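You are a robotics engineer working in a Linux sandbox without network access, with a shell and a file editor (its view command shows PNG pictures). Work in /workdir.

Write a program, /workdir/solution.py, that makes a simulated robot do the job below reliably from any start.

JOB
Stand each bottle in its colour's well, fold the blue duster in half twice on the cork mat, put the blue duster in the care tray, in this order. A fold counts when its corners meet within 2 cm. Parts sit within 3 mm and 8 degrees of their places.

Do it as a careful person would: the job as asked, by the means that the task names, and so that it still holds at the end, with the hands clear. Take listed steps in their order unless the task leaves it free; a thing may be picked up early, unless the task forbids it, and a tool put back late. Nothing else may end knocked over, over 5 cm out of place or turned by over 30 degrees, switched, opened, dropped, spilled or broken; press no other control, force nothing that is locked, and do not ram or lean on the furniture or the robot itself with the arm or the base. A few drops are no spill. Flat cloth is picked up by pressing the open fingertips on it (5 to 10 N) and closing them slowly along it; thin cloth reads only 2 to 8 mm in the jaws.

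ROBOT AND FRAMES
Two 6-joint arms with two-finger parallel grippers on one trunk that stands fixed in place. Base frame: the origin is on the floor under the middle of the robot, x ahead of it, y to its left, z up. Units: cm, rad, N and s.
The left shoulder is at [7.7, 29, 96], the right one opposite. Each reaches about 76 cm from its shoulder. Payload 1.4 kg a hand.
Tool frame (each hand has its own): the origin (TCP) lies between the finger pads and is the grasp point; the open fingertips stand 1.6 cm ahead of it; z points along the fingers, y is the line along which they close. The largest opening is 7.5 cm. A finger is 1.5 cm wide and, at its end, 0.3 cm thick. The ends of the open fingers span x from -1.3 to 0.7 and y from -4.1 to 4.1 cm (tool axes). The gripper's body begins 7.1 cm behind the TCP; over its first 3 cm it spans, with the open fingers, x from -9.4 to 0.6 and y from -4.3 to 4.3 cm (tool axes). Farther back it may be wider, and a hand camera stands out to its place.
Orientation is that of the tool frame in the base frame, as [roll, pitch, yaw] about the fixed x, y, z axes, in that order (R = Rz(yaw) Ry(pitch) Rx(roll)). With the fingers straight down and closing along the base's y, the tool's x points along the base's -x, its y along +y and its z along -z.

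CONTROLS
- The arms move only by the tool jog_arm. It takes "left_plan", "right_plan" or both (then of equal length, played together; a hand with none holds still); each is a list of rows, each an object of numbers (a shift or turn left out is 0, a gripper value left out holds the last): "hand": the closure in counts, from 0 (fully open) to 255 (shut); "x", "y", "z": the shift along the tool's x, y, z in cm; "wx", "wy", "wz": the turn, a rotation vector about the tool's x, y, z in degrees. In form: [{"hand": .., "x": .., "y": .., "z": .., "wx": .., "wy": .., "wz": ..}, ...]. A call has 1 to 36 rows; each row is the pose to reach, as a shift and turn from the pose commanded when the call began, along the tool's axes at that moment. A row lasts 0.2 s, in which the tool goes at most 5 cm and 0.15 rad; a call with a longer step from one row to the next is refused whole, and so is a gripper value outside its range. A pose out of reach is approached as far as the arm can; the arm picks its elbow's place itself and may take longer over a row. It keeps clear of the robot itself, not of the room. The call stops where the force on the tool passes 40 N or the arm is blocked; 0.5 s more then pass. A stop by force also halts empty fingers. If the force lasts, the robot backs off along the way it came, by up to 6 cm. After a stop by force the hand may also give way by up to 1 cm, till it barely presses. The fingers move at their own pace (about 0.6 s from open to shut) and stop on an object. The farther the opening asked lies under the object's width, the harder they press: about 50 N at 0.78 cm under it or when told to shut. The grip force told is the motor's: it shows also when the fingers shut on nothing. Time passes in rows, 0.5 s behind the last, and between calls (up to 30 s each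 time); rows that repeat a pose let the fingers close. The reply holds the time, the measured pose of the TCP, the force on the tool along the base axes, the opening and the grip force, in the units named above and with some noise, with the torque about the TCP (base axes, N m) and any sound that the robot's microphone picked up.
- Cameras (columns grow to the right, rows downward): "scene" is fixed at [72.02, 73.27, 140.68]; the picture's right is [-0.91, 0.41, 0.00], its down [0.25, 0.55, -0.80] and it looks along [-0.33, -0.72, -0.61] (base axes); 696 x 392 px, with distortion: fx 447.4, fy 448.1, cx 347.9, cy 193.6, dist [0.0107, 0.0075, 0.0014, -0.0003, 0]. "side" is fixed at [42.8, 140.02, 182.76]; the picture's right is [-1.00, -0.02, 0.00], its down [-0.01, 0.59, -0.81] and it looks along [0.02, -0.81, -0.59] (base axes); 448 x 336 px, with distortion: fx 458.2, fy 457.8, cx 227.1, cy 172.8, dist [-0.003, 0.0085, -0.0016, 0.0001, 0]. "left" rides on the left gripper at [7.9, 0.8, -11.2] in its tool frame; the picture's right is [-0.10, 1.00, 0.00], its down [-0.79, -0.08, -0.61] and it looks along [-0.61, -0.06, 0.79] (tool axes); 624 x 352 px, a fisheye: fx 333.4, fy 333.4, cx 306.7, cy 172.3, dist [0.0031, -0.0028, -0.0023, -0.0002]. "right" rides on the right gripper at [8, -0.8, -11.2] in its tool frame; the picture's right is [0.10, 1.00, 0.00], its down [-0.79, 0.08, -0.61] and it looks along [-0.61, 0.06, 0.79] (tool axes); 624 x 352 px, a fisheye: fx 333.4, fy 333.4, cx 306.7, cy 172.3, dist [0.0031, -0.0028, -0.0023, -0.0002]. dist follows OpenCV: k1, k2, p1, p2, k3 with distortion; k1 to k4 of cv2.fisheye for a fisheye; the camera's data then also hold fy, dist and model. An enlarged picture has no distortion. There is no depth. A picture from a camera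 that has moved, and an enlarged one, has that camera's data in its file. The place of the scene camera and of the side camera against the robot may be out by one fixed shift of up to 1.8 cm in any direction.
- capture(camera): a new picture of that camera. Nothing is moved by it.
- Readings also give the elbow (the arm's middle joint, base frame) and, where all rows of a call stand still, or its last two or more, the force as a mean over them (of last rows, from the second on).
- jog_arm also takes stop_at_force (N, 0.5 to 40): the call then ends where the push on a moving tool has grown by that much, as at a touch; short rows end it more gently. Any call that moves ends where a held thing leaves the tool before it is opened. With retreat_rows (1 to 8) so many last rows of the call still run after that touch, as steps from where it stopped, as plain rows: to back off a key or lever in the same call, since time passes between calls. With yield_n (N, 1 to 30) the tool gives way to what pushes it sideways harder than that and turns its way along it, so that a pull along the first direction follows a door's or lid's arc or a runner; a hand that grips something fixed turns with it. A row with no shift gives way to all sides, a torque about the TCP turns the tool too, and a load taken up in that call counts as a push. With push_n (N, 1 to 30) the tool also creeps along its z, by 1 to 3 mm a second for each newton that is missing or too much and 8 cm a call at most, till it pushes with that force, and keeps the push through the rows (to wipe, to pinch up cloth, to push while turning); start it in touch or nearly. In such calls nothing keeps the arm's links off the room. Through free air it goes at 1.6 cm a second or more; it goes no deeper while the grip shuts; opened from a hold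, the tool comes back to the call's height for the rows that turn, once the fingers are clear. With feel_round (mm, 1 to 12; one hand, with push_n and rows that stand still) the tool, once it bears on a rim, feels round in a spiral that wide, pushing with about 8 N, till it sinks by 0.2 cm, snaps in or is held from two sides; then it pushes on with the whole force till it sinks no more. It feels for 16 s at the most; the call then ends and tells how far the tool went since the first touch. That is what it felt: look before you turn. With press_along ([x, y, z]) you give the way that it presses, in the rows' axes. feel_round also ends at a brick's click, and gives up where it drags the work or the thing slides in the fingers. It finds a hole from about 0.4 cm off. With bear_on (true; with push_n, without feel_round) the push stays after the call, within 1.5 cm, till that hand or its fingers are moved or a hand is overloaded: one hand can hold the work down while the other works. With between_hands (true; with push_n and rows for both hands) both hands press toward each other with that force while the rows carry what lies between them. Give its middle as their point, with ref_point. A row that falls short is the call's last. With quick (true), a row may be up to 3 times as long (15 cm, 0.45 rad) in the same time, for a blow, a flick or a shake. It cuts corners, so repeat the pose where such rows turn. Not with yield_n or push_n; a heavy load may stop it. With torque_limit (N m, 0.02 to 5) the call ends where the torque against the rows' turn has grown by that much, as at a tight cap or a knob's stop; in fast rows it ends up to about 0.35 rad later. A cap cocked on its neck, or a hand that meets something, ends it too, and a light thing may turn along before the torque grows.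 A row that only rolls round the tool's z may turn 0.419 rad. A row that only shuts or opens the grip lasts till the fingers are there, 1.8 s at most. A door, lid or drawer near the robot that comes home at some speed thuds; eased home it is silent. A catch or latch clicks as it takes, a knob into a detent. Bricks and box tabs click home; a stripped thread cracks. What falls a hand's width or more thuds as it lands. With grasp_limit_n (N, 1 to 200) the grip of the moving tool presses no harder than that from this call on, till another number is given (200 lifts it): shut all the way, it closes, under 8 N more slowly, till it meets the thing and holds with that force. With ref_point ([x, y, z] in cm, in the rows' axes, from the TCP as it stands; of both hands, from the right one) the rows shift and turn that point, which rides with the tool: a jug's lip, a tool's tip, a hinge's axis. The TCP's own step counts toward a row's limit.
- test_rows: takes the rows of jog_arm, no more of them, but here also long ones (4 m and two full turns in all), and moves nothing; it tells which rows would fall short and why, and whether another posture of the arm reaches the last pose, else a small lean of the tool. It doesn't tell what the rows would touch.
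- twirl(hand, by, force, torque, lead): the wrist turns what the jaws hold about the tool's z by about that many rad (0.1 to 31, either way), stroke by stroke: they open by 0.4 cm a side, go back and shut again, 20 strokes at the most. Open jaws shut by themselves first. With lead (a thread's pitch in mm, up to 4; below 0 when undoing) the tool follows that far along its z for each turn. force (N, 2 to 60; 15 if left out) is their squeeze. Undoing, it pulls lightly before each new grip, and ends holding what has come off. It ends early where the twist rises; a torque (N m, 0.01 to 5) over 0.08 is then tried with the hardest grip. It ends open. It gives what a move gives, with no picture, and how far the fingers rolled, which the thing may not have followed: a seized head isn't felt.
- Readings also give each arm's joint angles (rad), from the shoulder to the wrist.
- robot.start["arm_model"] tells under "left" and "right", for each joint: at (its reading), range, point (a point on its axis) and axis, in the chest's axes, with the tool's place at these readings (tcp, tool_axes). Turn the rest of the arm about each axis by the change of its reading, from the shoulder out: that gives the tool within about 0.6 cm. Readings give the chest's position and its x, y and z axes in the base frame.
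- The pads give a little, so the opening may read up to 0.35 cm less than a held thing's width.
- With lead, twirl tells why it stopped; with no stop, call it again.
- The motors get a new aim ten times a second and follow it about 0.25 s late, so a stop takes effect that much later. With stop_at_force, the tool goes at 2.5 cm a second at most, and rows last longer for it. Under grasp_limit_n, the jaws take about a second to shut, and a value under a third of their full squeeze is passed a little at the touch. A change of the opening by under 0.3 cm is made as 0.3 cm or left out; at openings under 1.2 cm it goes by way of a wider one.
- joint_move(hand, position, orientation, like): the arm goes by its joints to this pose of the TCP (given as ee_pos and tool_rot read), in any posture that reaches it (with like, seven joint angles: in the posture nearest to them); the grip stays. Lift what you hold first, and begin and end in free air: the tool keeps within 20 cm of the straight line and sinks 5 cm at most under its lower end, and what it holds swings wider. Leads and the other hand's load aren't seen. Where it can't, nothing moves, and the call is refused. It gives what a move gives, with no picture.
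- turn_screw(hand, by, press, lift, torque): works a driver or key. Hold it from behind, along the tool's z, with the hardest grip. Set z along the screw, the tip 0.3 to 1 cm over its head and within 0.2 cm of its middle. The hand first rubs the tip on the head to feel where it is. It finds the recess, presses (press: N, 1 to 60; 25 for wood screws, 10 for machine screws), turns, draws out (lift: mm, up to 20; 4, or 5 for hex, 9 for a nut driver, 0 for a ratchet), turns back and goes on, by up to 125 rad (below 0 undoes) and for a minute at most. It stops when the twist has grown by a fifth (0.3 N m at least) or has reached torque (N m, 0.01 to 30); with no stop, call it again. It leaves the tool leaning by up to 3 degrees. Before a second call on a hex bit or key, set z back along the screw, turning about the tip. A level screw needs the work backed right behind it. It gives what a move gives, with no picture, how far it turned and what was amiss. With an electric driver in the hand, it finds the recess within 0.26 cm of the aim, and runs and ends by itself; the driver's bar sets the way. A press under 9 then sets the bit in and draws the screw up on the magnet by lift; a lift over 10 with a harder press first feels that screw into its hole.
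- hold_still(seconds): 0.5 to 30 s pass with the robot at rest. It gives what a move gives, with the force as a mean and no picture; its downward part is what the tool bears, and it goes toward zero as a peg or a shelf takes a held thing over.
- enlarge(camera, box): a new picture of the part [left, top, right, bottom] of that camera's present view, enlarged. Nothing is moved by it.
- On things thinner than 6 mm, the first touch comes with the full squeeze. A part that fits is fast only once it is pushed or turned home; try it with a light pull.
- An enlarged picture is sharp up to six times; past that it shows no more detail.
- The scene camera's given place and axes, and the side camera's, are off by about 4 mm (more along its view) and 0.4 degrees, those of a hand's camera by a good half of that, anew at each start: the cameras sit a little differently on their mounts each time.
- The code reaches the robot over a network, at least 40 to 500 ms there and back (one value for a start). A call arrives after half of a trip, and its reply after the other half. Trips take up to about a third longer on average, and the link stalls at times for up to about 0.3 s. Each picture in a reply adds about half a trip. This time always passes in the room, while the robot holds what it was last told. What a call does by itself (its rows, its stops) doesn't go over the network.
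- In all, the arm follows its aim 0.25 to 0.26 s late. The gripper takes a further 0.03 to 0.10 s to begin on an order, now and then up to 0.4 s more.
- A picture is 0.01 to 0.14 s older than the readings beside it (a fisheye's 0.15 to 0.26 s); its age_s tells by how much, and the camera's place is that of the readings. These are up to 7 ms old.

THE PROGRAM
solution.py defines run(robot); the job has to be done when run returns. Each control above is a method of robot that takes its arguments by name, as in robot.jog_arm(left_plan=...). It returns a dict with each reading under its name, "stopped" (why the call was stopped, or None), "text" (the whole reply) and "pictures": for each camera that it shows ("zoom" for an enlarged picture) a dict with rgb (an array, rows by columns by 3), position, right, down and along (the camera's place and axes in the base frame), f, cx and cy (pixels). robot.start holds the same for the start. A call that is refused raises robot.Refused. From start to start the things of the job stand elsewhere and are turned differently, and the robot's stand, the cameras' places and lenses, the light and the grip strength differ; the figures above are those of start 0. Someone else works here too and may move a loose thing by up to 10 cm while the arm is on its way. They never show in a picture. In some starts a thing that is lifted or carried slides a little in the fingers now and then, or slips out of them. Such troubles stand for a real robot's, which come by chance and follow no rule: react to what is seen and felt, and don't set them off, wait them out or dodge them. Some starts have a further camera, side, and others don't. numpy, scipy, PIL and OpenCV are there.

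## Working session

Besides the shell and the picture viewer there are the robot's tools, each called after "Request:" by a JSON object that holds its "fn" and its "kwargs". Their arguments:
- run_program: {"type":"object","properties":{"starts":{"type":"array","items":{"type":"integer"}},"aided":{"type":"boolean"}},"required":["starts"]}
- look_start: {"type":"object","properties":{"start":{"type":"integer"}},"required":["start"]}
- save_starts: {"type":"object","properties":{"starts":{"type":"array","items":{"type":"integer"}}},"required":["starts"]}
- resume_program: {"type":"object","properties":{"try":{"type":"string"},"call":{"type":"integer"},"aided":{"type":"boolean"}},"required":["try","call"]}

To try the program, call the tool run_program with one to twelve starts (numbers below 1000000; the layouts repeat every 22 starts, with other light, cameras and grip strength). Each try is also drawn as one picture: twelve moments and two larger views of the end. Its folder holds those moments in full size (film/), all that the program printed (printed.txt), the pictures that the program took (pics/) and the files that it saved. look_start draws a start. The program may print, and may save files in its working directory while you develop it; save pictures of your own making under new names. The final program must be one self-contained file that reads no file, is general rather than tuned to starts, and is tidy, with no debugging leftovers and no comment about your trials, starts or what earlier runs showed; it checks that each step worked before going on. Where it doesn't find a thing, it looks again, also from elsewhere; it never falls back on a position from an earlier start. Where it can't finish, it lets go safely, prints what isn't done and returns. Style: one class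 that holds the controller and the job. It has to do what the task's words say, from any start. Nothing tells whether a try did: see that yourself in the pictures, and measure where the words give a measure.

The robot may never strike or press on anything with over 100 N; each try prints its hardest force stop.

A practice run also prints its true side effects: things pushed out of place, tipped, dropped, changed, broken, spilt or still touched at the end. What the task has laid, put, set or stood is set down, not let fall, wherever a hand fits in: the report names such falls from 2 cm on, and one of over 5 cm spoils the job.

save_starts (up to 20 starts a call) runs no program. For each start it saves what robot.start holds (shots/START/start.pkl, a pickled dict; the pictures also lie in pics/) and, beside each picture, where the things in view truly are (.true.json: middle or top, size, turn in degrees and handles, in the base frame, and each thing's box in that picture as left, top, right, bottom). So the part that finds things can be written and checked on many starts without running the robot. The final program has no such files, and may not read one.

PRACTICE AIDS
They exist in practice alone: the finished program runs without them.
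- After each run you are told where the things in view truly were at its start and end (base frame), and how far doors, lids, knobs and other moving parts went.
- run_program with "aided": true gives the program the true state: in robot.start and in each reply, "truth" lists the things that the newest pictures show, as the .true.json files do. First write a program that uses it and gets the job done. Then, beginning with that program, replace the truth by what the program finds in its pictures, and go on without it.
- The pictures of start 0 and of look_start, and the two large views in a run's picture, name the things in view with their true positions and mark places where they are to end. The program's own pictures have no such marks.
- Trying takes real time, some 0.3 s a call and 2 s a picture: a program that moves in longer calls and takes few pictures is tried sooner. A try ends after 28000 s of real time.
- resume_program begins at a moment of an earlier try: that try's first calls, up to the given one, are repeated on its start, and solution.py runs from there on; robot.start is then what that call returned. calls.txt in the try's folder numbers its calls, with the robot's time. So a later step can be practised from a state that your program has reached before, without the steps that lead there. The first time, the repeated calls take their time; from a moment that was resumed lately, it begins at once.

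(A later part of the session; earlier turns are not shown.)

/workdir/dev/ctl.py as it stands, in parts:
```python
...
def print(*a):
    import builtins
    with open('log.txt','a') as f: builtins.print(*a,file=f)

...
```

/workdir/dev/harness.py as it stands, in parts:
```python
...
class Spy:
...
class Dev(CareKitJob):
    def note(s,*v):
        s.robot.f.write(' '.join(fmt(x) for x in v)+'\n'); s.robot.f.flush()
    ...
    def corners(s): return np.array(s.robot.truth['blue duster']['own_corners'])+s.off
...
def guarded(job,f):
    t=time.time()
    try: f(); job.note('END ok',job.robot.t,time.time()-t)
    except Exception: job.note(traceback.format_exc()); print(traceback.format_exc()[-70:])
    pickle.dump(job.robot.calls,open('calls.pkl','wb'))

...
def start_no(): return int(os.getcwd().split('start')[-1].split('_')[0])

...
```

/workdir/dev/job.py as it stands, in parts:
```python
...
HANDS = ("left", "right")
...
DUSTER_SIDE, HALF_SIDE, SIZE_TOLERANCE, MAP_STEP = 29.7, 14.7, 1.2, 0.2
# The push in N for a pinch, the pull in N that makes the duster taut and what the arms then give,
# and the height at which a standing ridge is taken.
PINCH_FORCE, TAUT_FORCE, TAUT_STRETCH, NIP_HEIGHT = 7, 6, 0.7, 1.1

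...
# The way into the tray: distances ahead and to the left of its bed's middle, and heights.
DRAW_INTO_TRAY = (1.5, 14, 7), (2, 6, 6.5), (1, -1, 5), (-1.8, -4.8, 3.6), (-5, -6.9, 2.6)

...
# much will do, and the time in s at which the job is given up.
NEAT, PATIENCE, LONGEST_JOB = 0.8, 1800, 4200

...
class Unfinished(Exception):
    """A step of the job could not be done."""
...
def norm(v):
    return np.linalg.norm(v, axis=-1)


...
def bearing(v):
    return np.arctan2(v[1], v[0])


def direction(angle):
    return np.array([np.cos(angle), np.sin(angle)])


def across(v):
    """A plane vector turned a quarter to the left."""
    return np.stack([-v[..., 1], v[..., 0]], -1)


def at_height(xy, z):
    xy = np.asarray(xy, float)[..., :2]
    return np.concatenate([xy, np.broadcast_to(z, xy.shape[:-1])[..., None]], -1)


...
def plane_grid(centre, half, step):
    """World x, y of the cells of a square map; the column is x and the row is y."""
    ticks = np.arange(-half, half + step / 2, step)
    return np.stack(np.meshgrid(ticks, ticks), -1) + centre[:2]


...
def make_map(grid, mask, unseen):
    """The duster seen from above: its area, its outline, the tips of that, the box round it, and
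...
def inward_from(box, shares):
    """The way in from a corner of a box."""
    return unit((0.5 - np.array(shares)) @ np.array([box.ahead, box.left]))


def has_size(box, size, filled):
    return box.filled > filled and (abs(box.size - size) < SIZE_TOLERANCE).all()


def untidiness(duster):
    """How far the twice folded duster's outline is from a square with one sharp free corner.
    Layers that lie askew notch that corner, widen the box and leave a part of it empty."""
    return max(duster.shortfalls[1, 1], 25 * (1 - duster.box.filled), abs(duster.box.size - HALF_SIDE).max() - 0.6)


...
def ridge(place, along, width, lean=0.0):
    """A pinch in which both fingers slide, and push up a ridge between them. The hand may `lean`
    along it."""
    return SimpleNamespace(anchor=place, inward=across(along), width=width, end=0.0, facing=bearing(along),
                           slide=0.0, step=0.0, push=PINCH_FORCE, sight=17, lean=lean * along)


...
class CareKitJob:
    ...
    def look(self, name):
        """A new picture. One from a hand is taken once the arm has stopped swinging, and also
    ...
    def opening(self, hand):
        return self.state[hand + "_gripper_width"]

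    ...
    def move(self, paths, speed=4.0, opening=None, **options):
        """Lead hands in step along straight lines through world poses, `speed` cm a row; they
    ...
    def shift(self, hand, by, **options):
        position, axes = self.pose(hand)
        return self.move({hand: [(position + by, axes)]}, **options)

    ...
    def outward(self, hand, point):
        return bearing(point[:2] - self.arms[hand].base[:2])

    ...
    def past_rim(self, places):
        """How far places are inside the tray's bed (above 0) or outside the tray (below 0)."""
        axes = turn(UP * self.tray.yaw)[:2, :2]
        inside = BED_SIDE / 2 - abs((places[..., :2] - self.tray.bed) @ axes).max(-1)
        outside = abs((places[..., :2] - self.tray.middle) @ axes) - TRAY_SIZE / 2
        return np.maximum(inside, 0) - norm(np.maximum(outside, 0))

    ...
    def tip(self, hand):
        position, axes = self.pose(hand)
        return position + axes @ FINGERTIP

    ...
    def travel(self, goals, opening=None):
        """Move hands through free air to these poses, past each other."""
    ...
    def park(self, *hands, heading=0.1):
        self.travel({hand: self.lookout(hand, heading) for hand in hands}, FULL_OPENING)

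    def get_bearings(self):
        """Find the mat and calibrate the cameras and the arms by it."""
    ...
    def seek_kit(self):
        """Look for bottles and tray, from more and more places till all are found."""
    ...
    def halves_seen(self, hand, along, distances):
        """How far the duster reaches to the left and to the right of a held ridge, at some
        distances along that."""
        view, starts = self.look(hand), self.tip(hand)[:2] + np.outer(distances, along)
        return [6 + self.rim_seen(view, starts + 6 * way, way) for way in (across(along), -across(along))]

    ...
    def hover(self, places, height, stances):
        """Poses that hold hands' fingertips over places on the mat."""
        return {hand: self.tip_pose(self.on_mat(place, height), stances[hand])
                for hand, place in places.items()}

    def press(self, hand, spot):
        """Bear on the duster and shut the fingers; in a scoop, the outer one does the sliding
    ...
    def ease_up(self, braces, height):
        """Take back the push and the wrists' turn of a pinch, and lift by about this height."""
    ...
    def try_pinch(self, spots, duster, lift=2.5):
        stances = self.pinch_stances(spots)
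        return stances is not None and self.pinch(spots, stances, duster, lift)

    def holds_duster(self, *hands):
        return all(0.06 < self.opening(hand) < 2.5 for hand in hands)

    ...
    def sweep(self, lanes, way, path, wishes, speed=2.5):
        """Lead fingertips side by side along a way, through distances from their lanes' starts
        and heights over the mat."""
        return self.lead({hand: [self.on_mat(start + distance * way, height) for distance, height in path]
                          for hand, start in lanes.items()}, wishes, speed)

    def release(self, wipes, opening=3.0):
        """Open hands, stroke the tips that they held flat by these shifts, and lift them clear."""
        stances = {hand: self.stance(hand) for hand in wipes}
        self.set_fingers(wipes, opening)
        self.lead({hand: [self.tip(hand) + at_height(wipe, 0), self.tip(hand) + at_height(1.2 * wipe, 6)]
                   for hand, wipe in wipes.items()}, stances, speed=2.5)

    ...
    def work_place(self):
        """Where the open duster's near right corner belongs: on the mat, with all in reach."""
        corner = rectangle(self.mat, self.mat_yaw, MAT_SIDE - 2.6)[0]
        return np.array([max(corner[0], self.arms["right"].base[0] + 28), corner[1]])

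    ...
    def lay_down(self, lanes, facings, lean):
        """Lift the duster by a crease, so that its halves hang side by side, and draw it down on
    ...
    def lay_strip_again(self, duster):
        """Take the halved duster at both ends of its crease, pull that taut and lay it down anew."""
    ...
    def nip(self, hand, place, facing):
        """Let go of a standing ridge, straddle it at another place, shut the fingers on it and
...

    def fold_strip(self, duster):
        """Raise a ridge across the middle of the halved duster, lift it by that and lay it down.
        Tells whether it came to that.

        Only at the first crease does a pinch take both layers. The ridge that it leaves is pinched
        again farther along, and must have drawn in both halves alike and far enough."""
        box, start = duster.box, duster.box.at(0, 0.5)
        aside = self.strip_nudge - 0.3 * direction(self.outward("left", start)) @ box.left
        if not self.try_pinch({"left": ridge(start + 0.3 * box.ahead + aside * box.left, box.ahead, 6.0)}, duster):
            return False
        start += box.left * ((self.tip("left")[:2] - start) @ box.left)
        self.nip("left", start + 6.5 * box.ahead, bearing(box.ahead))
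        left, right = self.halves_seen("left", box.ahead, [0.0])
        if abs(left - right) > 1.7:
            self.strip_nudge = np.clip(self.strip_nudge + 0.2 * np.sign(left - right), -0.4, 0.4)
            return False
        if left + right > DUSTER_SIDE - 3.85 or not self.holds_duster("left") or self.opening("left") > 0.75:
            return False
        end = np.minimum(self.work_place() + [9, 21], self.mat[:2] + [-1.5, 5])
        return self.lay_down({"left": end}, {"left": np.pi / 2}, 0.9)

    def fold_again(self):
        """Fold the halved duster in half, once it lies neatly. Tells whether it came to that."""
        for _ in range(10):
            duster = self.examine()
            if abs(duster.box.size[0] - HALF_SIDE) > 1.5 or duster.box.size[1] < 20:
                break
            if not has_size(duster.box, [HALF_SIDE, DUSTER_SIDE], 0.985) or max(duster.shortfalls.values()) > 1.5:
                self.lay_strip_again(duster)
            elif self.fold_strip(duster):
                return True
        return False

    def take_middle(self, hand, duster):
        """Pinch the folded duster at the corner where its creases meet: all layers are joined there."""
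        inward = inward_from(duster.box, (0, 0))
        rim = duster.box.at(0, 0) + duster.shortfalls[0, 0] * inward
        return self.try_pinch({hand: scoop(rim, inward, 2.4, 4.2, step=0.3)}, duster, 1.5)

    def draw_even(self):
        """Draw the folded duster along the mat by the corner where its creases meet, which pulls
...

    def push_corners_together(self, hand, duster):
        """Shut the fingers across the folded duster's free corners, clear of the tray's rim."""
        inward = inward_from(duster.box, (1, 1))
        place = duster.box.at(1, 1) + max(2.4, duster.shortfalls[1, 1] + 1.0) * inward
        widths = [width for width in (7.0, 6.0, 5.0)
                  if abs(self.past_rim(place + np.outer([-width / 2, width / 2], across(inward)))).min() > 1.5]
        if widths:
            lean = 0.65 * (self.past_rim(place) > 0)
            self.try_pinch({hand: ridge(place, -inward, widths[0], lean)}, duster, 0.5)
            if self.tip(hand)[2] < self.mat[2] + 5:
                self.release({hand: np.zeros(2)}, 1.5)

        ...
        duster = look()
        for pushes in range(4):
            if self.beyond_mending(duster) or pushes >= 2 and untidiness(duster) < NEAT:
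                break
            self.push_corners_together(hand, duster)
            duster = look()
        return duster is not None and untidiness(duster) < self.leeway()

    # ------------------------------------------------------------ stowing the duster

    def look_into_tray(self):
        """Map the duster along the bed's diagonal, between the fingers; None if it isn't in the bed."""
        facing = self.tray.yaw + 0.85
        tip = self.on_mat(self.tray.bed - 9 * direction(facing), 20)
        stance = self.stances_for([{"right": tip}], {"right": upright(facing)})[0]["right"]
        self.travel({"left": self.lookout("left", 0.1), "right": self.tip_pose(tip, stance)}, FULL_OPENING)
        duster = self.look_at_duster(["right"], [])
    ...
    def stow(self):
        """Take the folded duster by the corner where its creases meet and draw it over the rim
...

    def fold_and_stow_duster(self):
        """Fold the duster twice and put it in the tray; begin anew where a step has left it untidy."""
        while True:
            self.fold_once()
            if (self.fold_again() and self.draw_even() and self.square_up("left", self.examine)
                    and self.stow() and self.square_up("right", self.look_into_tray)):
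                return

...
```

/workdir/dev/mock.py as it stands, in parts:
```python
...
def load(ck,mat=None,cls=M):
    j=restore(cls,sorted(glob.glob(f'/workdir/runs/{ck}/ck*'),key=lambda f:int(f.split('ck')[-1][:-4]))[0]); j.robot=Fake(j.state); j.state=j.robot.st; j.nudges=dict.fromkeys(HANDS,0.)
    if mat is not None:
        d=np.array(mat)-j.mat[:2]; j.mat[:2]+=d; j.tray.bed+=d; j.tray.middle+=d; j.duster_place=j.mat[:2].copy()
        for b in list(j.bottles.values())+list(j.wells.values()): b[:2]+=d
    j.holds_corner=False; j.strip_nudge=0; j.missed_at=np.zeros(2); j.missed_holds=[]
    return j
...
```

```bash
cd /workdir/dev; python3 - <<'E'
import glob,pickle,numpy as np,sys
from job import *
np.set_printoptions(precision=2,suppress=True,linewidth=220,sign=' ')
for f in sorted(glob.glob('/workdir/runs/09[1-5]*/map*.pkl')):
    d=pickle.load(open(f,'rb')); k=d.get('corners')
    if k is None: continue
    k=np.array(k)
    D=np.linalg.norm(k[:,None]-k[None],axis=-1).max()
    if D>7: continue
    mask=np.unpackbits(d['mask'])[:np.prod(d['shape'])].reshape(d['shape']).astype(bool)
    grid=plane_grid(d['mat'][:2],34,MAP_STEP)
    if grid.shape[:2]!=mask.shape: continue
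    m=make_map(grid,mask,np.zeros_like(mask))
    if m.middle[1]>-8: continue
    print(f[14:26],f[-7:-4],'%.1f/%.1f'%(D,np.linalg.norm(k[:,None,:2]-k[None,:,:2],axis=-1).max()),'u %.2f'%untidiness(m),m.box.size,'f %.3f'%m.box.filled,np.array(list(m.shortfalls.values())),'area %.0f'%m.area,[c[0] for c in d['cams']])
E
```

```text
091_start154 289 4.5/4.5 u 4.61 [ 17.25  19.91] f 0.944 [ 0.83  1.55  2.59  1.29] area 324 ['scene', 'side', 'right']
091_start157 358 1.2/0.8 u 1.67 [ 16.41  16.97] f 0.997 [ 0.13  0.92  0.39  0.63] area 278 ['scene', 'side', 'right']
092_start177 232 1.7/1.6 u 1.96 [ 16.34  17.26] f 0.979 [ 0.74  1.6   1.18 -0.28] area 276 ['scene', 'side', 'right']
092_start180 252 6.5/6.2 u 3.72 [ 17.44  19.02] f 0.924 [ 1.69  1.22  2.02  1.32] area 306 ['scene', 'side', 'right']
092_start181 255 3.1/3.1 u 2.82 [ 16.19  18.12] f 0.958 [ 1.06  1.96  1.6  -0.14] area 281 ['scene', 'side', 'right']
092_start182 242 4.2/4.2 u 3.49 [ 16.31  18.79] f 0.988 [ 0.82  1.36  0.58 -0.36] area 303 ['scene', 'side', 'right']
092_start184 207 3.1/3.1 u 2.30 [ 16.93  17.6 ] f 0.953 [ 0.54  2.34  0.91  0.63] area 284 ['scene', 'side', 'right']
093_start198 178 4.3/3.7 u 3.02 [ 18.32  15.36] f 0.891 [ 1.08  2.5   2.08 -0.77] area 251 ['scene', 'side', 'right']
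093_start204 256 1.9/1.9 u 3.86 [ 16.93  19.16] f 0.886 [ 2.33  0.82  3.21 -0.36] area 287 ['scene', 'side', 'right']
093_start206 252 4.2/4.2 u 2.38 [ 17.    17.68] f 0.966 [ 0.92  1.51  1.49  0.8 ] area 290 ['scene', 'side', 'right']
093_start208 213 4.6/3.5 u 4.32 [ 16.46  18.07] f 0.827 [ 0.51  1.33  4.55  0.19] area 246 ['scene', 'side', 'right']
095_start232 516 3.9/3.8 u 1.37 [ 15.69  15.81] f 0.945 [ 0.9   0.56  1.41  0.95] area 235 ['right']
095_start232 529 3.2/3.2 u 1.25 [ 15.68  15.45] f 0.950 [ 1.07  0.65  0.95  0.79] area 230 ['right']
095_start234 458 2.3/2.2 u 0.73 [ 16.03  15.56] f 0.995 [ 0.54  0.54  1.05  0.78] area 248 ['right']
095_start234 479 0.9/0.9 u 0.27 [ 15.57  15.3 ] f 0.996 [ 0.21  0.42  0.72  0.73] area 237 ['right']
095_start234 494 0.9/0.8 u 0.25 [ 15.55  15.32] f 0.996 [ 0.05  0.48  0.47  0.6 ] area 237 ['right']
095_start235 332 4.8/4.7 u 1.96 [ 16.47  17.22] f 0.931 [ 1.96  1.07  1.82  2.22] area 264 ['right']
095_start235 354 4.0/4.0 u 1.88 [ 16.42  17.11] f 0.934 [ 1.88  1.    1.81  2.17] area 262 ['right']
095_start235 359 4.0/4.0 u 2.93 [ 17.48  18.23] f 0.934 [ 1.9   2.18  1.65  1.72] area 298 ['scene', 'side', 'left']
095_start235 363 4.0/4.0 u 2.98 [ 18.07  18.28] f 0.924 [ 2.74  0.7   1.87  1.59] area 305 ['scene', 'side', 'left']
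095_start235 368 4.0/4.0 u 3.14 [ 18.27  18.44] f 0.916 [ 2.9   0.94  1.84  1.72] area 309 ['scene', 'side', 'left', 'right']
095_start235 371 4.0/4.0 u 1.85 [ 16.41  17.08] f 0.935 [ 1.85  0.92  1.77  2.19] area 262 ['right']
095_start236 307 1.7/1.5 u 0.97 [ 15.45  15.5 ] f 0.961 [-0.2   0.35  2.66  0.24] area 230 ['right']
095_start236 320 1.6/1.2 u 0.83 [ 15.27  15.08] f 0.967 [ 0.54 -0.08  1.63  0.26] area 223 ['right']
095_start236 325 1.6/1.2 u 2.32 [ 17.03  16.35] f 0.947 [ 2.32 -0.45  1.62  0.19] area 264 ['scene', 'side', 'left']
095_start236 329 1.6/1.2 u 2.25 [ 16.98  16.49] f 0.941 [ 2.25 -0.35  1.59  0.24] area 263 ['scene', 'side', 'left']
095_start236 334 1.6/1.2 u 2.58 [ 17.88  16.42] f 0.953 [ 0.78  0.16  1.65  0.22] area 280 ['scene', 'side', 'left', 'right']
095_start236 337 1.6/1.2 u 0.87 [ 15.25  15.05] f 0.965 [ 0.52 -0.1   1.69  0.25] area 222 ['right']
095_start238 369 3.1/3.0 u 1.33 [ 15.9   16.32] f 0.954 [ 1.33  0.29  1.9   1.16] area 247 ['right']
095_start238 391 1.7/1.5 u 1.85 [ 15.6  15.5] f 0.981 [ 1.85 -0.1   1.15  0.87] area 237 ['right']
095_start238 396 1.7/1.5 u 1.24 [ 15.97  16.54] f 0.977 [ 0.97  0.52  0.58  0.93] area 258 ['scene', 'side', 'left']
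095_start238 400 1.7/1.5 u 1.29 [ 16.    16.59] f 0.989 [ 0.81 -0.49  0.45  1.01] area 262 ['scene', 'side', 'left']
095_start238 405 1.7/1.5 u 1.90 [ 16.06  17.2 ] f 0.959 [ 0.67 -0.49  0.49  1.39] area 265 ['scene', 'side', 'left', 'right']
095_start238 408 1.7/1.5 u 1.57 [ 15.62  15.56] f 0.975 [ 1.57 -0.04  1.25  0.89] area 237 ['right']
095_start239 342 2.0/1.7 u 1.06 [ 15.23  15.55] f 0.958 [-0.41  0.63  1.76  0.44] area 227 ['right']
095_start239 357 1.9/1.7 u 2.30 [ 14.95  16.22] f 0.908 [-1.02  1.    1.47  0.35] area 220 ['right']
095_start239 362 1.9/1.7 u 1.60 [ 15.4   16.22] f 0.975 [ 1.6   0.54  1.22  0.11] area 243 ['scene', 'side', 'left']
095_start239 366 1.9/1.7 u 1.50 [ 15.93  16.24] f 0.980 [ 1.5   0.53  1.63 -0.07] area 254 ['scene', 'side', 'left']
095_start239 371 1.9/1.7 u 1.08 [ 16.11  16.32] f 0.983 [ 1.08  0.68  1.85  0.05] area 258 ['scene', 'side', 'left', 'right']
095_start239 374 1.9/1.7 u 1.41 [ 15.37  15.23] f 0.944 [-1.53  0.64  1.58  0.32] area 221 ['right']
095_start241 345 5.6/5.4 u 1.83 [ 13.32  15.41] f 0.927 [ 0.9   1.23  1.61  2.01] area 190 ['right']
095_start241 358 4.9/4.8 u 1.60 [ 13.11  15.18] f 0.936 [-0.41  1.1   1.31  2.12] area 186 ['right']
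095_start241 363 4.9/4.8 u 2.34 [ 14.35  16.57] f 0.906 [ 0.72  1.78  2.1   1.73] area 215 ['scene', 'side', 'left']
095_start241 367 4.9/4.8 u 3.00 [ 15.47  17.31] f 0.880 [ 1.22  3.56  1.96  2.03] area 236 ['scene', 'side', 'left']
095_start241 372 4.9/4.8 u 3.30 [ 17.3   16.26] f 0.868 [ 0.87  3.19  2.64  1.25] area 244 ['scene', 'side', 'left', 'right']
095_start241 375 4.9/4.8 u 1.44 [ 13.13  15.02] f 0.942 [-0.36  0.98  1.34  2.07] area 186 ['right']
095_start246 534 3.7/3.3 u 1.80 [ 15.96  15.79] f 0.928 [ 0.63  2.47  0.65  1.41] area 234 ['right']
095_start246 547 3.2/2.4 u 1.66 [ 15.71  15.3 ] f 0.934 [ 0.54  1.89  0.41  1.14] area 225 ['right']
095_start250 298 2.7/2.7 u 0.94 [ 15.77  15.76] f 0.970 [ 0.94  1.17  0.45  1.72] area 241 ['right']
095_start250 306 2.7/2.7 u 0.97 [ 15.77  15.82] f 0.965 [ 0.97  1.17  0.49  1.77] area 241 ['right']
095_start250 314 2.7/2.7 u 0.98 [ 15.78  15.8 ] f 0.966 [ 0.98  1.21  0.34  1.76] area 241 ['right']
095_start250 319 2.7/2.7 u 2.55 [ 16.95  17.85] f 0.911 [ 1.43  2.66  0.95  1.  ] area 276 ['scene', 'side', 'left']
095_start250 323 2.7/2.7 u 2.30 [ 17.19  17.6 ] f 0.926 [ 1.41  2.63  0.97  0.88] area 280 ['scene', 'side', 'left']
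095_start250 328 2.7/2.7 u 3.37 [ 18.67  17.37] f 0.891 [ 2.72  2.88  1.89  0.14] area 289 ['scene', 'side', 'left', 'right']
095_start250 331 2.7/2.7 u 0.92 [ 15.62  15.72] f 0.974 [ 0.92  1.11  0.38  1.66] area 239 ['right']
```

```bash
cd /workdir; python3 - <<'E'
import glob,re,numpy as np,pickle
np.set_printoptions(precision=0,suppress=True,linewidth=220,sign=' ')
for s in (233,265,270,271,273,274,275,266,281):
    r=f'runs/098_start{s}'; L=open(r+'/log.txt').read().split('\n')
    i=[n for n,l in enumerate(L) if l.startswith('DID take_out')] or [n for n,l in enumerate(L) if l.startswith('DID lay_strip_again')][-1:]
    print(s); o=''
    for l in L[i[0]-12:]:
        if l.startswith('MAP '): o+=' | t%s A%s'%(l.split()[3].split('.')[0],l.split()[5].split('.')[0])
        if l.startswith('EXP'):
            k=np.array(eval(l[l.index('(('):l.index('))')+2])); o+=' '+','.join('%d'%x for x in np.sort(np.linalg.norm(k[:,None]-k[None],axis=-1)[np.triu_indices(4,1)])[:4])
        if l.startswith('DID pinch'): o+=' P'+l.split('->')[1].split()[0][0]+'('+','.join(l.split(' w ')[1].split())+')'
        if l.startswith('DID hang'): o+=' H'+l.split('->')[1].split()[0]
        if l.startswith('DID spread') or l.startswith('DID take_out') or l.startswith('DID iron') or l.startswith('DID fold_in'): print('   ',l.split()[1],o); o=''
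E
```

```text
233
    take_out  PT(7.51,0.63) H0.00
    spread  | t602 A176 1,3,4,4 PT(7.51,0.26) PT(0.59,0.26) H10.98
    spread  | t653 A155 3,5,6,18 PT(0.55,0.18) H21.67
    spread  | t689 A146 3,5,5,18 PF(0.00,0.18) | t707 A151 3,4,6,18 PT(0.37,0.18) H18.90
    spread  | t744 A395 2,22,22,23 PT(0.26,0.18) H21.58
    spread  | t781 A374 5,15,15,18 PT(0.15,0.18) H11.33
    spread  | t819 A442 18,20,20,25 PF(0.15,0.00) | t845 A457 18,20,21,25 PF(0.15,4.00)
    spread  | t859 A493 18,20,21,25 PT(7.47,0.22) PT(0.26,0.22) H19.47
    iron_corners  | t906 A716 18,22,23,27 | t919 A840 25,27,27,27 PF(6.55,7.51) PF(6.96,7.51)
265
    take_out  PT(7.49,0.62) H0.00
    spread  | t735 A157 0,1,5,6 PT(7.49,0.21) PT(0.23,0.21) H14.98
    spread  | t794 A296 0,1,25,25 PT(0.23,0.21) H25.23
    spread  | t844 A288 0,0,25,25
    spread  | t857 A326 1,2,25,26 PT(7.46,0.23) PT(0.18,0.23) H27.21
    spread  | t911 A493 5,7,27,27 PF(0.18,3.43) | t924 A494 5,7,27,28 PF(0.18,3.98)
270
    take_out  PT(7.50,0.86) H0.00
    spread  | t636 A143 0,1,1,1 PT(7.50,0.21) PF(0.00,0.21) H0.00
    spread  | t684 A101 0,3,4,4
    spread  | t695 A123 0,4,4,4 PT(7.50,0.26) PT(0.19,0.26) H23.38
    spread  | t750 A318 2,7,19,21 PT(0.19,0.19) H17.50
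    spread  | t790 A485 8,12,22,23 PT(0.19,0.19) H23.09
    spread  | t829 A715 20,23,26,28 | t839 A739 20,26,28,28 PT(7.50,0.21) PT(0.18,0.21) H26.02
    iron_corners  | t888 A818 25,26,26,28 PF(6.62,7.47) PF(7.50,6.58) PF(6.58,7.47) PF(7.47,6.58)
271
    take_out  PT(7.48,0.25) H0.00
    spread  | t567 A235 0,3,16,16 PT(7.48,0.14) PF(0.00,0.14) H0.00
    spread  | t613 A192 3,3,9,11 PT(0.14,0.14) H18.96
    spread  | t645 A232 3,8,10,10
    spread  | t648 A262 3,5,10,10 PF(7.48,3.78) PT(0.17,3.78) H0.00
    spread  | t682 A237 4,15,15,17 PF(0.17,3.42) | t694 A242 4,15,15,17 PT(0.17,0.22) H38.75
    spread  | t731 A150 2,19,21,21 PT(0.20,0.22) H23.64
    spread  | t769 A644 18,22,23,28 | t780 A693 18,22,23,29 PT(7.50,0.17) PT(0.14,0.17) H27.21
    iron_corners  | t827 A857 27,28,28,28 PF(6.55,7.50) PF(7.45,6.58)
    fold_in_half  | t862 A863 28,28,29,29 PT(0.22,0.20)
273
    take_out  PT(7.49,0.28) H0.00
    spread  | t718 A219 4,4,11,14 PT(7.49,0.24) PT(0.17,0.24) H11.98
    spread  | t775 A354 8,18,20,22 PT(0.17,0.17) H24.14
    spread  | t817 A689 21,23,24,27 | t828 A721 22,24,26,27 PT(7.46,0.24) PT(0.21,0.24) H27.20
    spread  | t883 A793 24,27,28,28 PT(7.49,0.17) PT(0.28,0.17) H26.84
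274
    take_out  PT(7.51,0.49) H0.00
    spread  | t767 A161 0,0,1,1 PT(7.51,0.19) PT(0.08,0.19) H10.86
    spread  | t826 A268 5,10,11,13 PF(3.48,0.19) | t841 A269 5,10,12,13 PT(0.22,0.19) H19.53
    spread  | t893 A309 5,14,14,17 PT(0.22,0.19) H24.20
275
    take_out  PT(7.50,0.20) H0.00
    spread  | t813 A209 7,8,9,15 PT(7.50,0.83) PT(0.17,0.83) H31.75
    spread  | t874 A384 6,20,20,23 PT(0.17,0.22) H20.16
    spread  | t916 A471 11,15,18,21 PT(0.15,0.22) H25.46
266
    spread  PT(0.23,0.86) | t736 A483 3,6,24,28 | t740 A482 3,6,24,28 PT(7.49,0.20) PT(0.20,0.20) H27.95
    spread  | t791 A475 10,10,22,25 PT(0.20,0.17) H32.58
    spread  | t830 A530 9,16,23,25 PT(0.17,0.17) H26.45
    spread  | t870 A691 11,25,26,27 PT(7.49,0.26) PT(0.17,0.26) H24.53
    spread  | t922 A712 14,25,26,26 PT(7.49,0.26) PT(0.17,0.26) H24.59
281
    spread  PF(0.21,0.00) | t688 A313 2,3,25,25 PT(7.50,0.20) PF(0.00,0.20) H0.00
    spread  | t731 A236 4,5,8,21 PT(0.19,0.20) H32.92
    spread  | t770 A450 14,14,21,27 PT(0.19,0.16) H30.10
    spread  | t808 A641 13,16,25,27 PT(7.50,0.16) PT(0.16,0.16) H29.72
    spread  | t855 A601 10,18,28,28 PF(0.16,0.00) | t874 A600 10,17,27,28 PT(0.16,0.18) H33.85
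    spread  | t909 A369 8,20,22,25 PT(0.18,0.16) H23.08
```

```bash
cd /workdir; grep -n "def " src/40_bottles.py; sed -n '/def seek_kit/,/def /p;/def stand_bottles/,$p' src/40_bottles.py; cat dev/mock.py; cat dev/tl.py
```

```text
3:    def search_well(self, colour, views, centre, half, step):
15:    def find_well(self, colour, views):
22:    def search_fallen(self, colour, views, expected=None):
35:    def find_bottle(self, colour, views, expected=None):
52:    def find_tray(self, views):
71:    def find_kit(self, views, held=None):
76:    def seek_kit(self):
87:    def room(self, pose, opening, colour):
92:    def best_hold(self, colour, foot, tilt):
102:    def plan_bottle(self, colour):
111:    def take_bottle(self, colour, tilt):
134:    def stand_back(self, colour):
139:    def holds_bottle(self):
142:    def let_go_of_bottle(self, opening=BOTTLE_OPENING - 0.5):
146:    def watch_bottle(self, colour):
159:    def slide(self):
163:    def bottle_path(self, goal):
180:    def carry_bottle(self, colour, goal):
202:    def sight_well(self, colour):
212:    def lower_bottle(self, ring):
218:        def step_to(height):
235:    def bring_bottle(self, colour, tilt, short):
247:    def seat_bottle(self, colour, tilt):
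274:    def set_bottle_down(self):
281:    def holds_on_fallen(self, colour):
296:    def plan_raising(self, colour):
317:    def raise_bottle(self, colour):
338:    def stand_bottles(self):
    def seek_kit(self):
        """Look for bottles and tray, from more and more places till all are found."""
        for heading in (None, 0.3, -0.1, 0.7):
            if heading is not None:
                self.park("right", heading=heading)
            if norm(self.views["right"].tool[0] - self.reading("right")[0]) > 0.5:
                self.look("right")
            if self.find_kit([*map(self.look, self.fixed), self.views["right"]]):
                return
        raise Unfinished("a bottle or its well was not found")

    def room(self, pose, opening, colour):
    def stand_bottles(self):
        for _ in range(24):
            self.seek_kit()
            self.seated |= {colour for colour, foot in self.bottles.items()
                            if norm(foot[:2] - self.wells[colour][:2]) < 1.2}
            if len(self.seated) == len(COLOURS):
                return
            if self.lying:
                self.raise_bottle(next(iter(self.lying)))
                continue
            plans = {colour: self.plan_bottle(colour) for colour in COLOURS if colour not in self.seated}
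            colour = max(plans, key=lambda c: plans[c][0] - 0.02 * self.bottles[c][0])
            if self.take_bottle(colour, plans[colour][1]):
                self.seat_bottle(colour, plans[colour][1])
            else:
                self.missed_holds.append((colour, plans[colour][1]))
        raise Unfinished("a bottle could not be stood in its well")
"""Dry run of the duster steps on an ideal robot, with synthetic maps."""
from harness import *
import glob
class Fake:
    def __init__(s,st): s.st=dict(st,t=0); s.f=open('/tmp/mock.log','w'); s.n=0; s.truth={}; s.t=0; s.calls=[]
    def jog_arm(s,**k):
        s.n+=1; rows=0
        for h in HANDS:
            if h+'_plan' in k:
                P=k[h+'_plan']; rows=len(P); r=P[-1]; R=Rotation.from_euler('xyz',s.st[h+'_tool_rot']).as_matrix()
                assert rows<=36
                A=np.array([[0]*6]+[[q[c] for c in('x','y','z','wx','wy','wz')] for q in P]); assert norm(np.diff(A[:,:3],axis=0)).max()<5
                d=np.array([r['x'],r['y'],r['z']])
                if 'stop_at_force' in k: d=d*0.11
                s.st[h+'_ee_pos']=(np.array(s.st[h+'_ee_pos'])+R@d).tolist()
                s.st[h+'_tool_rot']=Rotation.from_matrix(R@turn(np.radians([r['wx'],r['wy'],r['wz']]))).as_euler('xyz').tolist()
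                if 'hand' in r: s.st[h+'_gripper_width']=max(.3,7.5*(1-r['hand']/255))
        s.t+=.2*rows+.7; s.st=dict(s.st,stopped=None,text='',t=s.t); return s.st
    def hold_still(s,seconds): s.t+=seconds; return s.st
class M(Dev):
    def look(s,n): return s.views[n]
    def look_closer(s,n,p): return s.views[n]
    def shift_seen(s,*a): return np.zeros(2)
    def rim_seen(s,*a): return 6.5
    def find_tray(s,*a): return True
    def move(s,paths,*a,**k):
        ms=np.array([s.margins(h,p) for h in paths for p in paths[h]]); w=ms.min(); n=len(next(iter(paths.values())))
        g=min(s.gaps({h:paths[h][i] for h in paths}).min() for i in range(n))
        c=min(s.clearance(*[np.r_[a[2:5],a[7:]] for a in s.body(h,p,s.opening(h))]) for h in paths for p in paths[h])
        who=[f.name for f in traceback.extract_stack()[-9:-1] if f.name not in('f','dry','<module>')][-5:]
        if c<.5: print('     close %.1f'%c,who)
        if w<0.04 or g<2: print('     tight: margin %.2f (%d) gap %.1f'%(w,ms.min(0).argmin(),g),who)
        return super().move(paths,*a,**k)
    def note(s,*v):
        if v[0]=='DID' and v[1] not in('shift_seen','halves_seen','nip'): print('  ',v[1],v[2],v[4],round(v[6]),*[np.degrees(s.stance(h)).round() for h in HANDS])
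    def pinch_stances(s,spots,*a):
        r=super().pinch_stances(spots,*a); print('      stances',r and {h:np.degrees(x).round() for h,x in r.items()}); return r
    def look_at_duster(s,hands,fixed):
        g=plane_grid(s.duster_place,34,.2); w=s.work_place(); P=s.script.pop(0)
        if len(P)==3: P=rectangle(s.duster_place,0,np.array(P[:2]))-w
        if len(P)==2: c,size=P; P=np.array(c)+(SQUARE+.5)*size
        mask=cv2.fillPoly(np.zeros(g.shape[:2],np.uint8),[((np.array(P)+w-g[0,0])/.2).round().astype(np.int32)],1)>0
        return make_map(g,mask,mask&False)
def load(ck,mat=None,cls=M):
    j=restore(cls,sorted(glob.glob(f'/workdir/runs/{ck}/ck*'),key=lambda f:int(f.split('ck')[-1][:-4]))[0]); j.robot=Fake(j.state); j.state=j.robot.st; j.nudges=dict.fromkeys(HANDS,0.)
    if mat is not None:
        d=np.array(mat)-j.mat[:2]; j.mat[:2]+=d; j.tray.bed+=d; j.tray.middle+=d; j.duster_place=j.mat[:2].copy()
        for b in list(j.bottles.values())+list(j.wells.values()): b[:2]+=d
    j.holds_corner=False; j.strip_nudge=0; j.missed_at=np.zeros(2); j.missed_holds=[]
    return j
def dry(ck='018_start4',mat=None):
    j=load(ck,mat)
    tb=j.tray.bed-j.work_place()
    j.script=[((0,0),(29.4,29.4)),(14.4,25.4,0),(14.4,29.4,0),*[(14.7,14.7,0)]*5,*[(tb-[5.8,7.5],(14.7,14.7))]*3]
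    t=time.time()
    try: j.fold_and_stow_duster(); print('finished, left',len(j.script))
    except IndexError: print('script ran out')
    print('sim',round(j.robot.t),'cpu %.1f'%(time.time()-t))
if __name__=='__main__':
    for m in eval(sys.argv[1]): print('MAT',m); dry('053_start11',m)
import sys,re,glob
for r in sorted(glob.glob(f'/workdir/runs/{sys.argv[1]}')):
    out=[]; last=''; t=0
    for l in open(r+'/log.txt'):
        if l.startswith('MAP '): 
            m=re.search(r' t ([\d.]+)',l); t=float(m[1]) if m else t
        if l.startswith('EXP'):
            m=re.search(r'pairs ([\d.]+) all ([\d.]+) untidy ([\d.]+)',l); a=float(m[2]); p=float(m[1])
            if a<8: out.append(f"{'T' if 'tray' in l else ''}{a:.1f}/{float(m[3]):.1f}")
            elif p<6 and a>24 and a<32: out.append(f'h{p:.1f}')
        if l.startswith('DID'):
            w=l.split(); n=w[1]; res=l.split('->')[1].split(' t ')[0].strip(); tt=float(l.split(' t ')[1].split()[0])
            s={'spread':'s','iron_corners':'i','take_out':'OUT','fold_in_half':'F1','lay_strip_again':'R','fold_strip':'F2','draw_even':'D','stow':'STOW','raise_bottle':'raise'}.get(n)
            if s: out.append(s+('!' if res=='False' else '')+(f'@{tt:.0f}' if s in('F1','OUT','STOW') and res!='False' else ''))
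        if l.startswith('BOTTLES'): out.append('B@'+l.split()[-1][:3])
        if l.startswith('PUSH'): out.append('g'+l.split()[2]+('x' if '()' in l else ''))
        if l.startswith('BEYOND'): out.append('BEY')
        if 'LEANT' in l: out.append('LEANT')
        if ' STOP ' in l and 'stop_at_force' not in l: out.append('STOP')
    print(r[-3:],' '.join(out))
```

```bash
cd /workdir; python3 - <<'E'
import re
p='src/60_fold.py'; s=open(p).read()
a=s.index('    def fold_strip(self'); b=s.index('    def take_middle(self')
s=s[:a]+'''    def fold_strip(self, duster):
        """Raise a ridge across the middle of the halved duster, lift it by that and lay it down.
        Tells whether it came to that.

        Only at the first crease does a pinch take both layers. The ridge that it leaves is pinched
        again farther along, and must have drawn in both halves far enough and alike; to that end
        it is pushed once toward the longer half and pinched anew."""
        box, start = duster.box, duster.box.at(0, 0.5)
        aside = self.strip_nudge - 0.3 * direction(self.outward("left", start)) @ box.left
        if not self.try_pinch({"left": ridge(start + 0.3 * box.ahead + aside * box.left, box.ahead, 6.0)}, duster):
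            return False
        place = start + 6.5 * box.ahead + box.left * ((self.tip("left")[:2] - start) @ box.left)
        for tolerance in (0.7, 1.7):
            self.nip("left", place, bearing(box.ahead))
            left, right = self.halves_seen("left", box.ahead, [0.0])
            if left + right > DUSTER_SIDE - 3.85 or not self.holds_duster("left") or self.opening("left") > 0.75:
                break
            if not abs(left - right) > tolerance:
                end = np.minimum(self.work_place() + [9, 21], self.mat[:2] + [-1.5, 5])
                return self.lay_down({"left": end}, {"left": np.pi / 2}, 0.9)
            self.strip_nudge = np.clip(self.strip_nudge + 0.1 * np.sign(left - right), -0.4, 0.4)
            push = np.clip(left - right, -2, 2) * box.left
            self.shift("left", at_height(push, -1), speed=1.0)
            place += push
        return False

    def fold_again(self):
        """Fold the halved duster in half, once it lies neatly. Tells whether it came to that."""
        laid_again = 0
        for _ in range(6):
            duster = self.examine()
            if has_size(duster.box, [HALF_SIDE, DUSTER_SIDE], 0.985) and max(duster.shortfalls.values()) < 1.5:
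                if self.fold_strip(duster):
                    return True
            elif laid_again < 2 and abs(duster.box.size[0] - HALF_SIDE) < 1.5 and duster.box.size[1] > 20:
                self.lay_strip_again(duster)
                laid_again += 1
            else:
                break
        return False

'''+s[b:]
a=s.index('    def push_corners_together'); b=s.index('    # ------------------------------------------------------------ stowing')
s=s[:a]+'''    def push_corners_together(self, hand, duster, inset):
        """Shut the fingers across the folded duster's free corners, this far in from them and clear
        of the tray's rim. Tells whether all four layers came between the fingers."""
        inward = inward_from(duster.box, (1, 1))
        place = duster.box.at(1, 1) + inset * inward
        widths = [width for width in (7.0, 6.0, 5.0)
                  if abs(self.past_rim(place + np.outer([-width / 2, width / 2], across(inward)))).min() > 1.5]
        if not widths:
            return False
        lean = 0.65 * (self.past_rim(place) > 0)
        held = self.try_pinch({hand: ridge(place, -inward, widths[0], lean)}, duster, 0.5)
        caught_all = held and self.opening(hand) > FOUR_LAYERS
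        if self.tip(hand)[2] < self.mat[2] + 5:
            self.release({hand: np.zeros(2)}, 1.5)
        return caught_all

    def leeway(self):
        """How untidy the folded duster may look: the more, the longer the job has taken."""
        return NEAT * 2 ** (self.state["t"] // PATIENCE)

    def beyond_mending(self, duster):
        return duster is None or untidiness(duster) > self.leeway() + 1.5

    def square_up(self):
        """Push the folded duster's corners together till the fingers feel all four layers there.
        Tells whether the fold will do."""
        for inset in (2.4, 3.0, 3.4):
            duster = self.examine()
            if self.beyond_mending(duster):
                return False
            if self.push_corners_together("left", duster, inset):
                return True
        return self.state["t"] > PATIENCE

'''+s[b:]
s=s.replace('''    def fold_and_stow_duster(self):''','''    def tidy_in_tray(self):
        """Push the stowed duster's corners together till it looks neat. Tells whether it does."""
        duster = self.look_into_tray()
        for _ in range(3):
            if self.beyond_mending(duster) or untidiness(duster) < NEAT:
                break
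            self.push_corners_together("right", duster, 3.2)
            duster = self.look_into_tray()
        return duster is not None and untidiness(duster) < self.leeway()

    def fold_and_stow_duster(self):''')
s=s.replace('''            if (self.fold_again() and self.draw_even() and self.square_up("left", self.examine)
                    and self.stow() and self.square_up("right", self.look_into_tray)):
''','''            if self.fold_again() and self.draw_even() and self.square_up() and self.stow() and self.tidy_in_tray():
''')
open(p,'w').write(s)
p='src/00_head.py'; s=open(p).read()
s=s.replace("(1, -1, 5), (-1.8, -4.8, 3.6), (-5, -6.9, 2.6)","(1.4, -1.7, 5), (-0.9, -5.4, 3.6), (-3.9, -7.6, 2.6)")
s=s.replace("NEAT, PATIENCE, LONGEST_JOB = 0.8, 1800, 4200","NEAT, PATIENCE, LONGEST_JOB = 0.55, 4000, 6000")
s=s.replace('''# and the height at which a standing ridge is taken.
PINCH_FORCE, TAUT_FORCE, TAUT_STRETCH, NIP_HEIGHT = 7, 6, 0.7, 1.1''','''# the height at which a standing ridge is taken, and the least opening on a ridge of four layers.
PINCH_FORCE, TAUT_FORCE, TAUT_STRETCH, NIP_HEIGHT, FOUR_LAYERS = 7, 6, 0.7, 1.1, 0.42''')
open(p,'w').write(s)
E
sh dev/build.sh; python3 dev/lint.py dev/job.py
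cat > dev/b.py <<'E'
import sys; sys.path.insert(0,'/workdir/dev')
from harness import *
import job
ORDER=[286,287,288,289,290,291,292,293,294,295,296,297]
DEADLINE=float(open('/workdir/dev/deadline').read())
class Exp(Dev):
    lift=0; stroke=0
    def snap(s,tag):
        if not s.aided(): return
        s.look('scene'); k=s.corners(); s.note('SNAP',tag,(k-s.mat).round(1).tolist(),'w',s.opening('left'),s.opening('right'))
    def late(s):
        if time.time()>DEADLINE: raise Unfinished('cap')
    def examine(s,*a): s.late(); return super().examine(*a)
    def look_into_tray(s): s.late(); return super().look_into_tray()
    def push_corners_together(s,hand,duster,inset):
        inward=inward_from(duster.box,(1,1)); place=duster.box.at(1,1)+inset*inward
        widths=[w for w in (7.,6.,5.) if abs(s.past_rim(place+np.outer([-w/2,w/2],across(inward)))).min()>1.5]
        s.note('PUSH G',s.lift,hand,widths[:1],'inset',inset,'rim',s.past_rim(place))
        s.pushed=None
        if not widths: return False
        held=s.try_pinch({hand:ridge(place,-inward,widths[0],0.65*(s.past_rim(place)>0))},duster,0.5)
        w=s.opening(hand)
        if held:
            s.snap('held'); s.pushed=s.tip(hand)[:2],inward,s.stance(hand)
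        if held and s.lift and w>0.3:
            s.sweep({hand:s.tip(hand)[:2]},inward,[(1,3.5),(3.5,7.5),(1.2,3.5),(0,1.2)],{hand:s.stance(hand)},1.5)
            s.snap('lifted')
        if s.tip(hand)[2]<s.mat[2]+5: s.release({hand:np.zeros(2)},1.5)
        return held and w>FOUR_LAYERS
    def pat(s,hand):
        if s.pushed is None: return
        place,inward,stance=s.pushed
        s.snap('prepat')
        spot=ridge(place,-inward,1.2); spot.end=4.0 if s.stroke else 1.2; spot.push=3
        s.travel(s.hover({hand:place},7,{hand:stance}),1.2)
        for height in (3.0,0.9): s.move({hand:[s.hover({hand:place},height,{hand:stance})[hand]]},speed=1.5)
        s.ease_up({hand:s.press(hand,spot)},4)
        s.snap('pat%d'%s.stroke)
    def square_up(s):
        for inset in (2.4,3.0,3.4):
            duster=s.examine()
            if s.beyond_mending(duster): s.note('BEYOND'); return False
            if s.push_corners_together('left',duster,inset): break
        s.pat('left')
        return True
    def tidy_in_tray(s):
        duster=s.look_into_tray(); s.pushed=None
        for n in range(3):
            if duster is None or untidiness(duster)>2.5 or n and untidiness(duster)<NEAT: break
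            s.push_corners_together('right',duster,3.2); duster=s.look_into_tray()
        s.pat('right'); s.look_into_tray()
        return time.time()>DEADLINE-600
def run(robot):
    j=Exp(Spy(robot)); n=ORDER.index(start_no()); j.lift=n%2; j.stroke=n//2%2
    def f():
        j.get_bearings(); j.seek_kit(); j.park('right'); j.fold_and_stow_duster()
    guarded(j,f)
E
echo 1e12 > dev/deadline
cd dev; cat > mock2.py <<'E'
from mock import *
import b
class M2(M,b.Exp):
    def aided(s): return False
    def rim_seen(s,*a):
        s.k=getattr(s,'k',0)+1; return 7.2 if s.k==5 else 6.0
for m in [(58,22.5),(43,12.5)]:
    j=load('053_start11',m,M2); j.lift=1; j.stroke=m[0]>50
    tb=j.tray.bed-j.work_place()
    j.script=[((0,0),(29.4,29.4)),(14.4,29.4,0),*[(14.7,14.7,0)]*5,*[(tb-[5.8,7.5],(14.7,14.7))]*3]
    keep=j.robot.jog_arm
    def jog(keep=keep,j=j,**k):
        r=keep(**k)
        for h in HANDS:
            if r[h+'_gripper_width']==.3: r[h+'_gripper_width']=.35
        return r
    j.robot.jog_arm=jog
    try: j.fold_and_stow_duster()
    except IndexError: print('script ran out',traceback.extract_tb(sys.exc_info()[2])[1].name)
E
python3 mock2.py 2>&1 | cut -c1-150 | grep -v stances; grep -n "seek_kit\|park" /workdir/bak/src_093/*.py | head -3
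```

```text
unused local view ring_rim
unused local axis ring_rim
unused local base misfit
unused local spin misfit
unused local chest __init__
unused local reach fit_mat
unused local error misfit
unused local opening move
unused local begin move
unused local origin move
unused local within settle
unused local opening set_fingers
unused local roll reachable
unused local start stances_for
unused local tip stances_for
unused local tips misfit
unused local changes lead
unused local k lead
unused local every travel
unused local heading park
unused local colour search_well
unused local template search_well
unused local held find_kit
unused local spin bottle_path
unused local position sight_well
unused local axes sight_well
unused local girth sight_well
unused local axis seat_bottle
unused local left plan_raising
unused local merit raise_bottle
unused local around look_at_duster
unused local place survey_duster
unused local view halves_seen
unused local starts halves_seen
unused local height hover
unused local stances hover
unused local row press
unused local height ease_up
unused local swing ease_up
unused local spin ease_up
unused local axes ease_up
unused local way sweep
unused local path sweep
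unused local start sweep
unused local first hang
unused local spin hang
unused local side hang
unused local spin spread
unused local facings lay_down
unused local tilt lay_down
unused local span lay_strip
unused local crease lay_strip
unused local middle lay_strip_again
unused local stance nip
unused global run
unknown attrs set()
unused {'__init__', 'carry_out'}
bad call 1788 park
bad call 1056 park
long []
   pinch [] True 21 [  0.  -0. -90.] [ 2. 32. 86.]
   fold_in_half [] True 31 [ 40.  -0. -90.] [40. -0. 90.]
   pinch [] True 47 [ 0. -0.  0.] [0. 0. 6.]
   fold_strip [] True 76 [52. -0. 90.] [0. 0. 6.]
   pinch [] True 93 [  6.   5. -45.] [ 0.  0. -4.]
   draw_even [] True 98 [ 24.  24. -45.] [ 0.  0. -4.]
   pinch [] True 114 [ 0. -0. 45.] [0. 0. 6.]
   pinch [] True 141 [ 0. -0. 45.] [0. 0. 6.]
   pinch [] True 169 [ 0. -0. 45.] [0. 0. 6.]
   pinch [] True 200 [ 10.  -4. -20.] [  6.   5. -45.]
   stow [] True 210 [ 10.  -4. -20.] [ 19.   7. -34.]
   pinch [] True 226 [0. 0. 6.] [26. 26. 45.]
script ran out fold_and_stow_duster
   pinch [] True 21 [  0.  -0. -90.] [ 0.  0. 90.]
   fold_in_half [] True 31 [ 40.  -3. -90.] [41.  2. 90.]
   pinch [] True 47 [ 0. -0.  0.] [0. 0. 6.]
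   fold_strip [] True 76 [52. -0. 90.] [0. 0. 6.]
   pinch [] True 94 [  6.   5. -45.] [ -0.   0. -29.]
   draw_even [] True 100 [ 24.  24. -45.] [ -0.   0. -29.]
   pinch [] True 115 [ 0. -0. 45.] [0. 0. 6.]
   pinch [] True 143 [ 0. -0. 45.] [0. 0. 6.]
   pinch [] True 170 [ 0. -0. 45.] [0. 0. 6.]
   pinch [] True 204 [  8.  -6. -36.] [  6.   5. -45.]
   stow [] True 214 [  8.  -6. -36.] [ 18.   4. -38.]
   pinch [] True 229 [0. 0. 6.] [26. 26. 45.]
script ran out fold_and_stow_duster
/workdir/bak/src_093/40_bottles.py:77:    def seek_kit(self):
/workdir/bak/src_093/40_bottles.py:344:            self.seek_kit()
```

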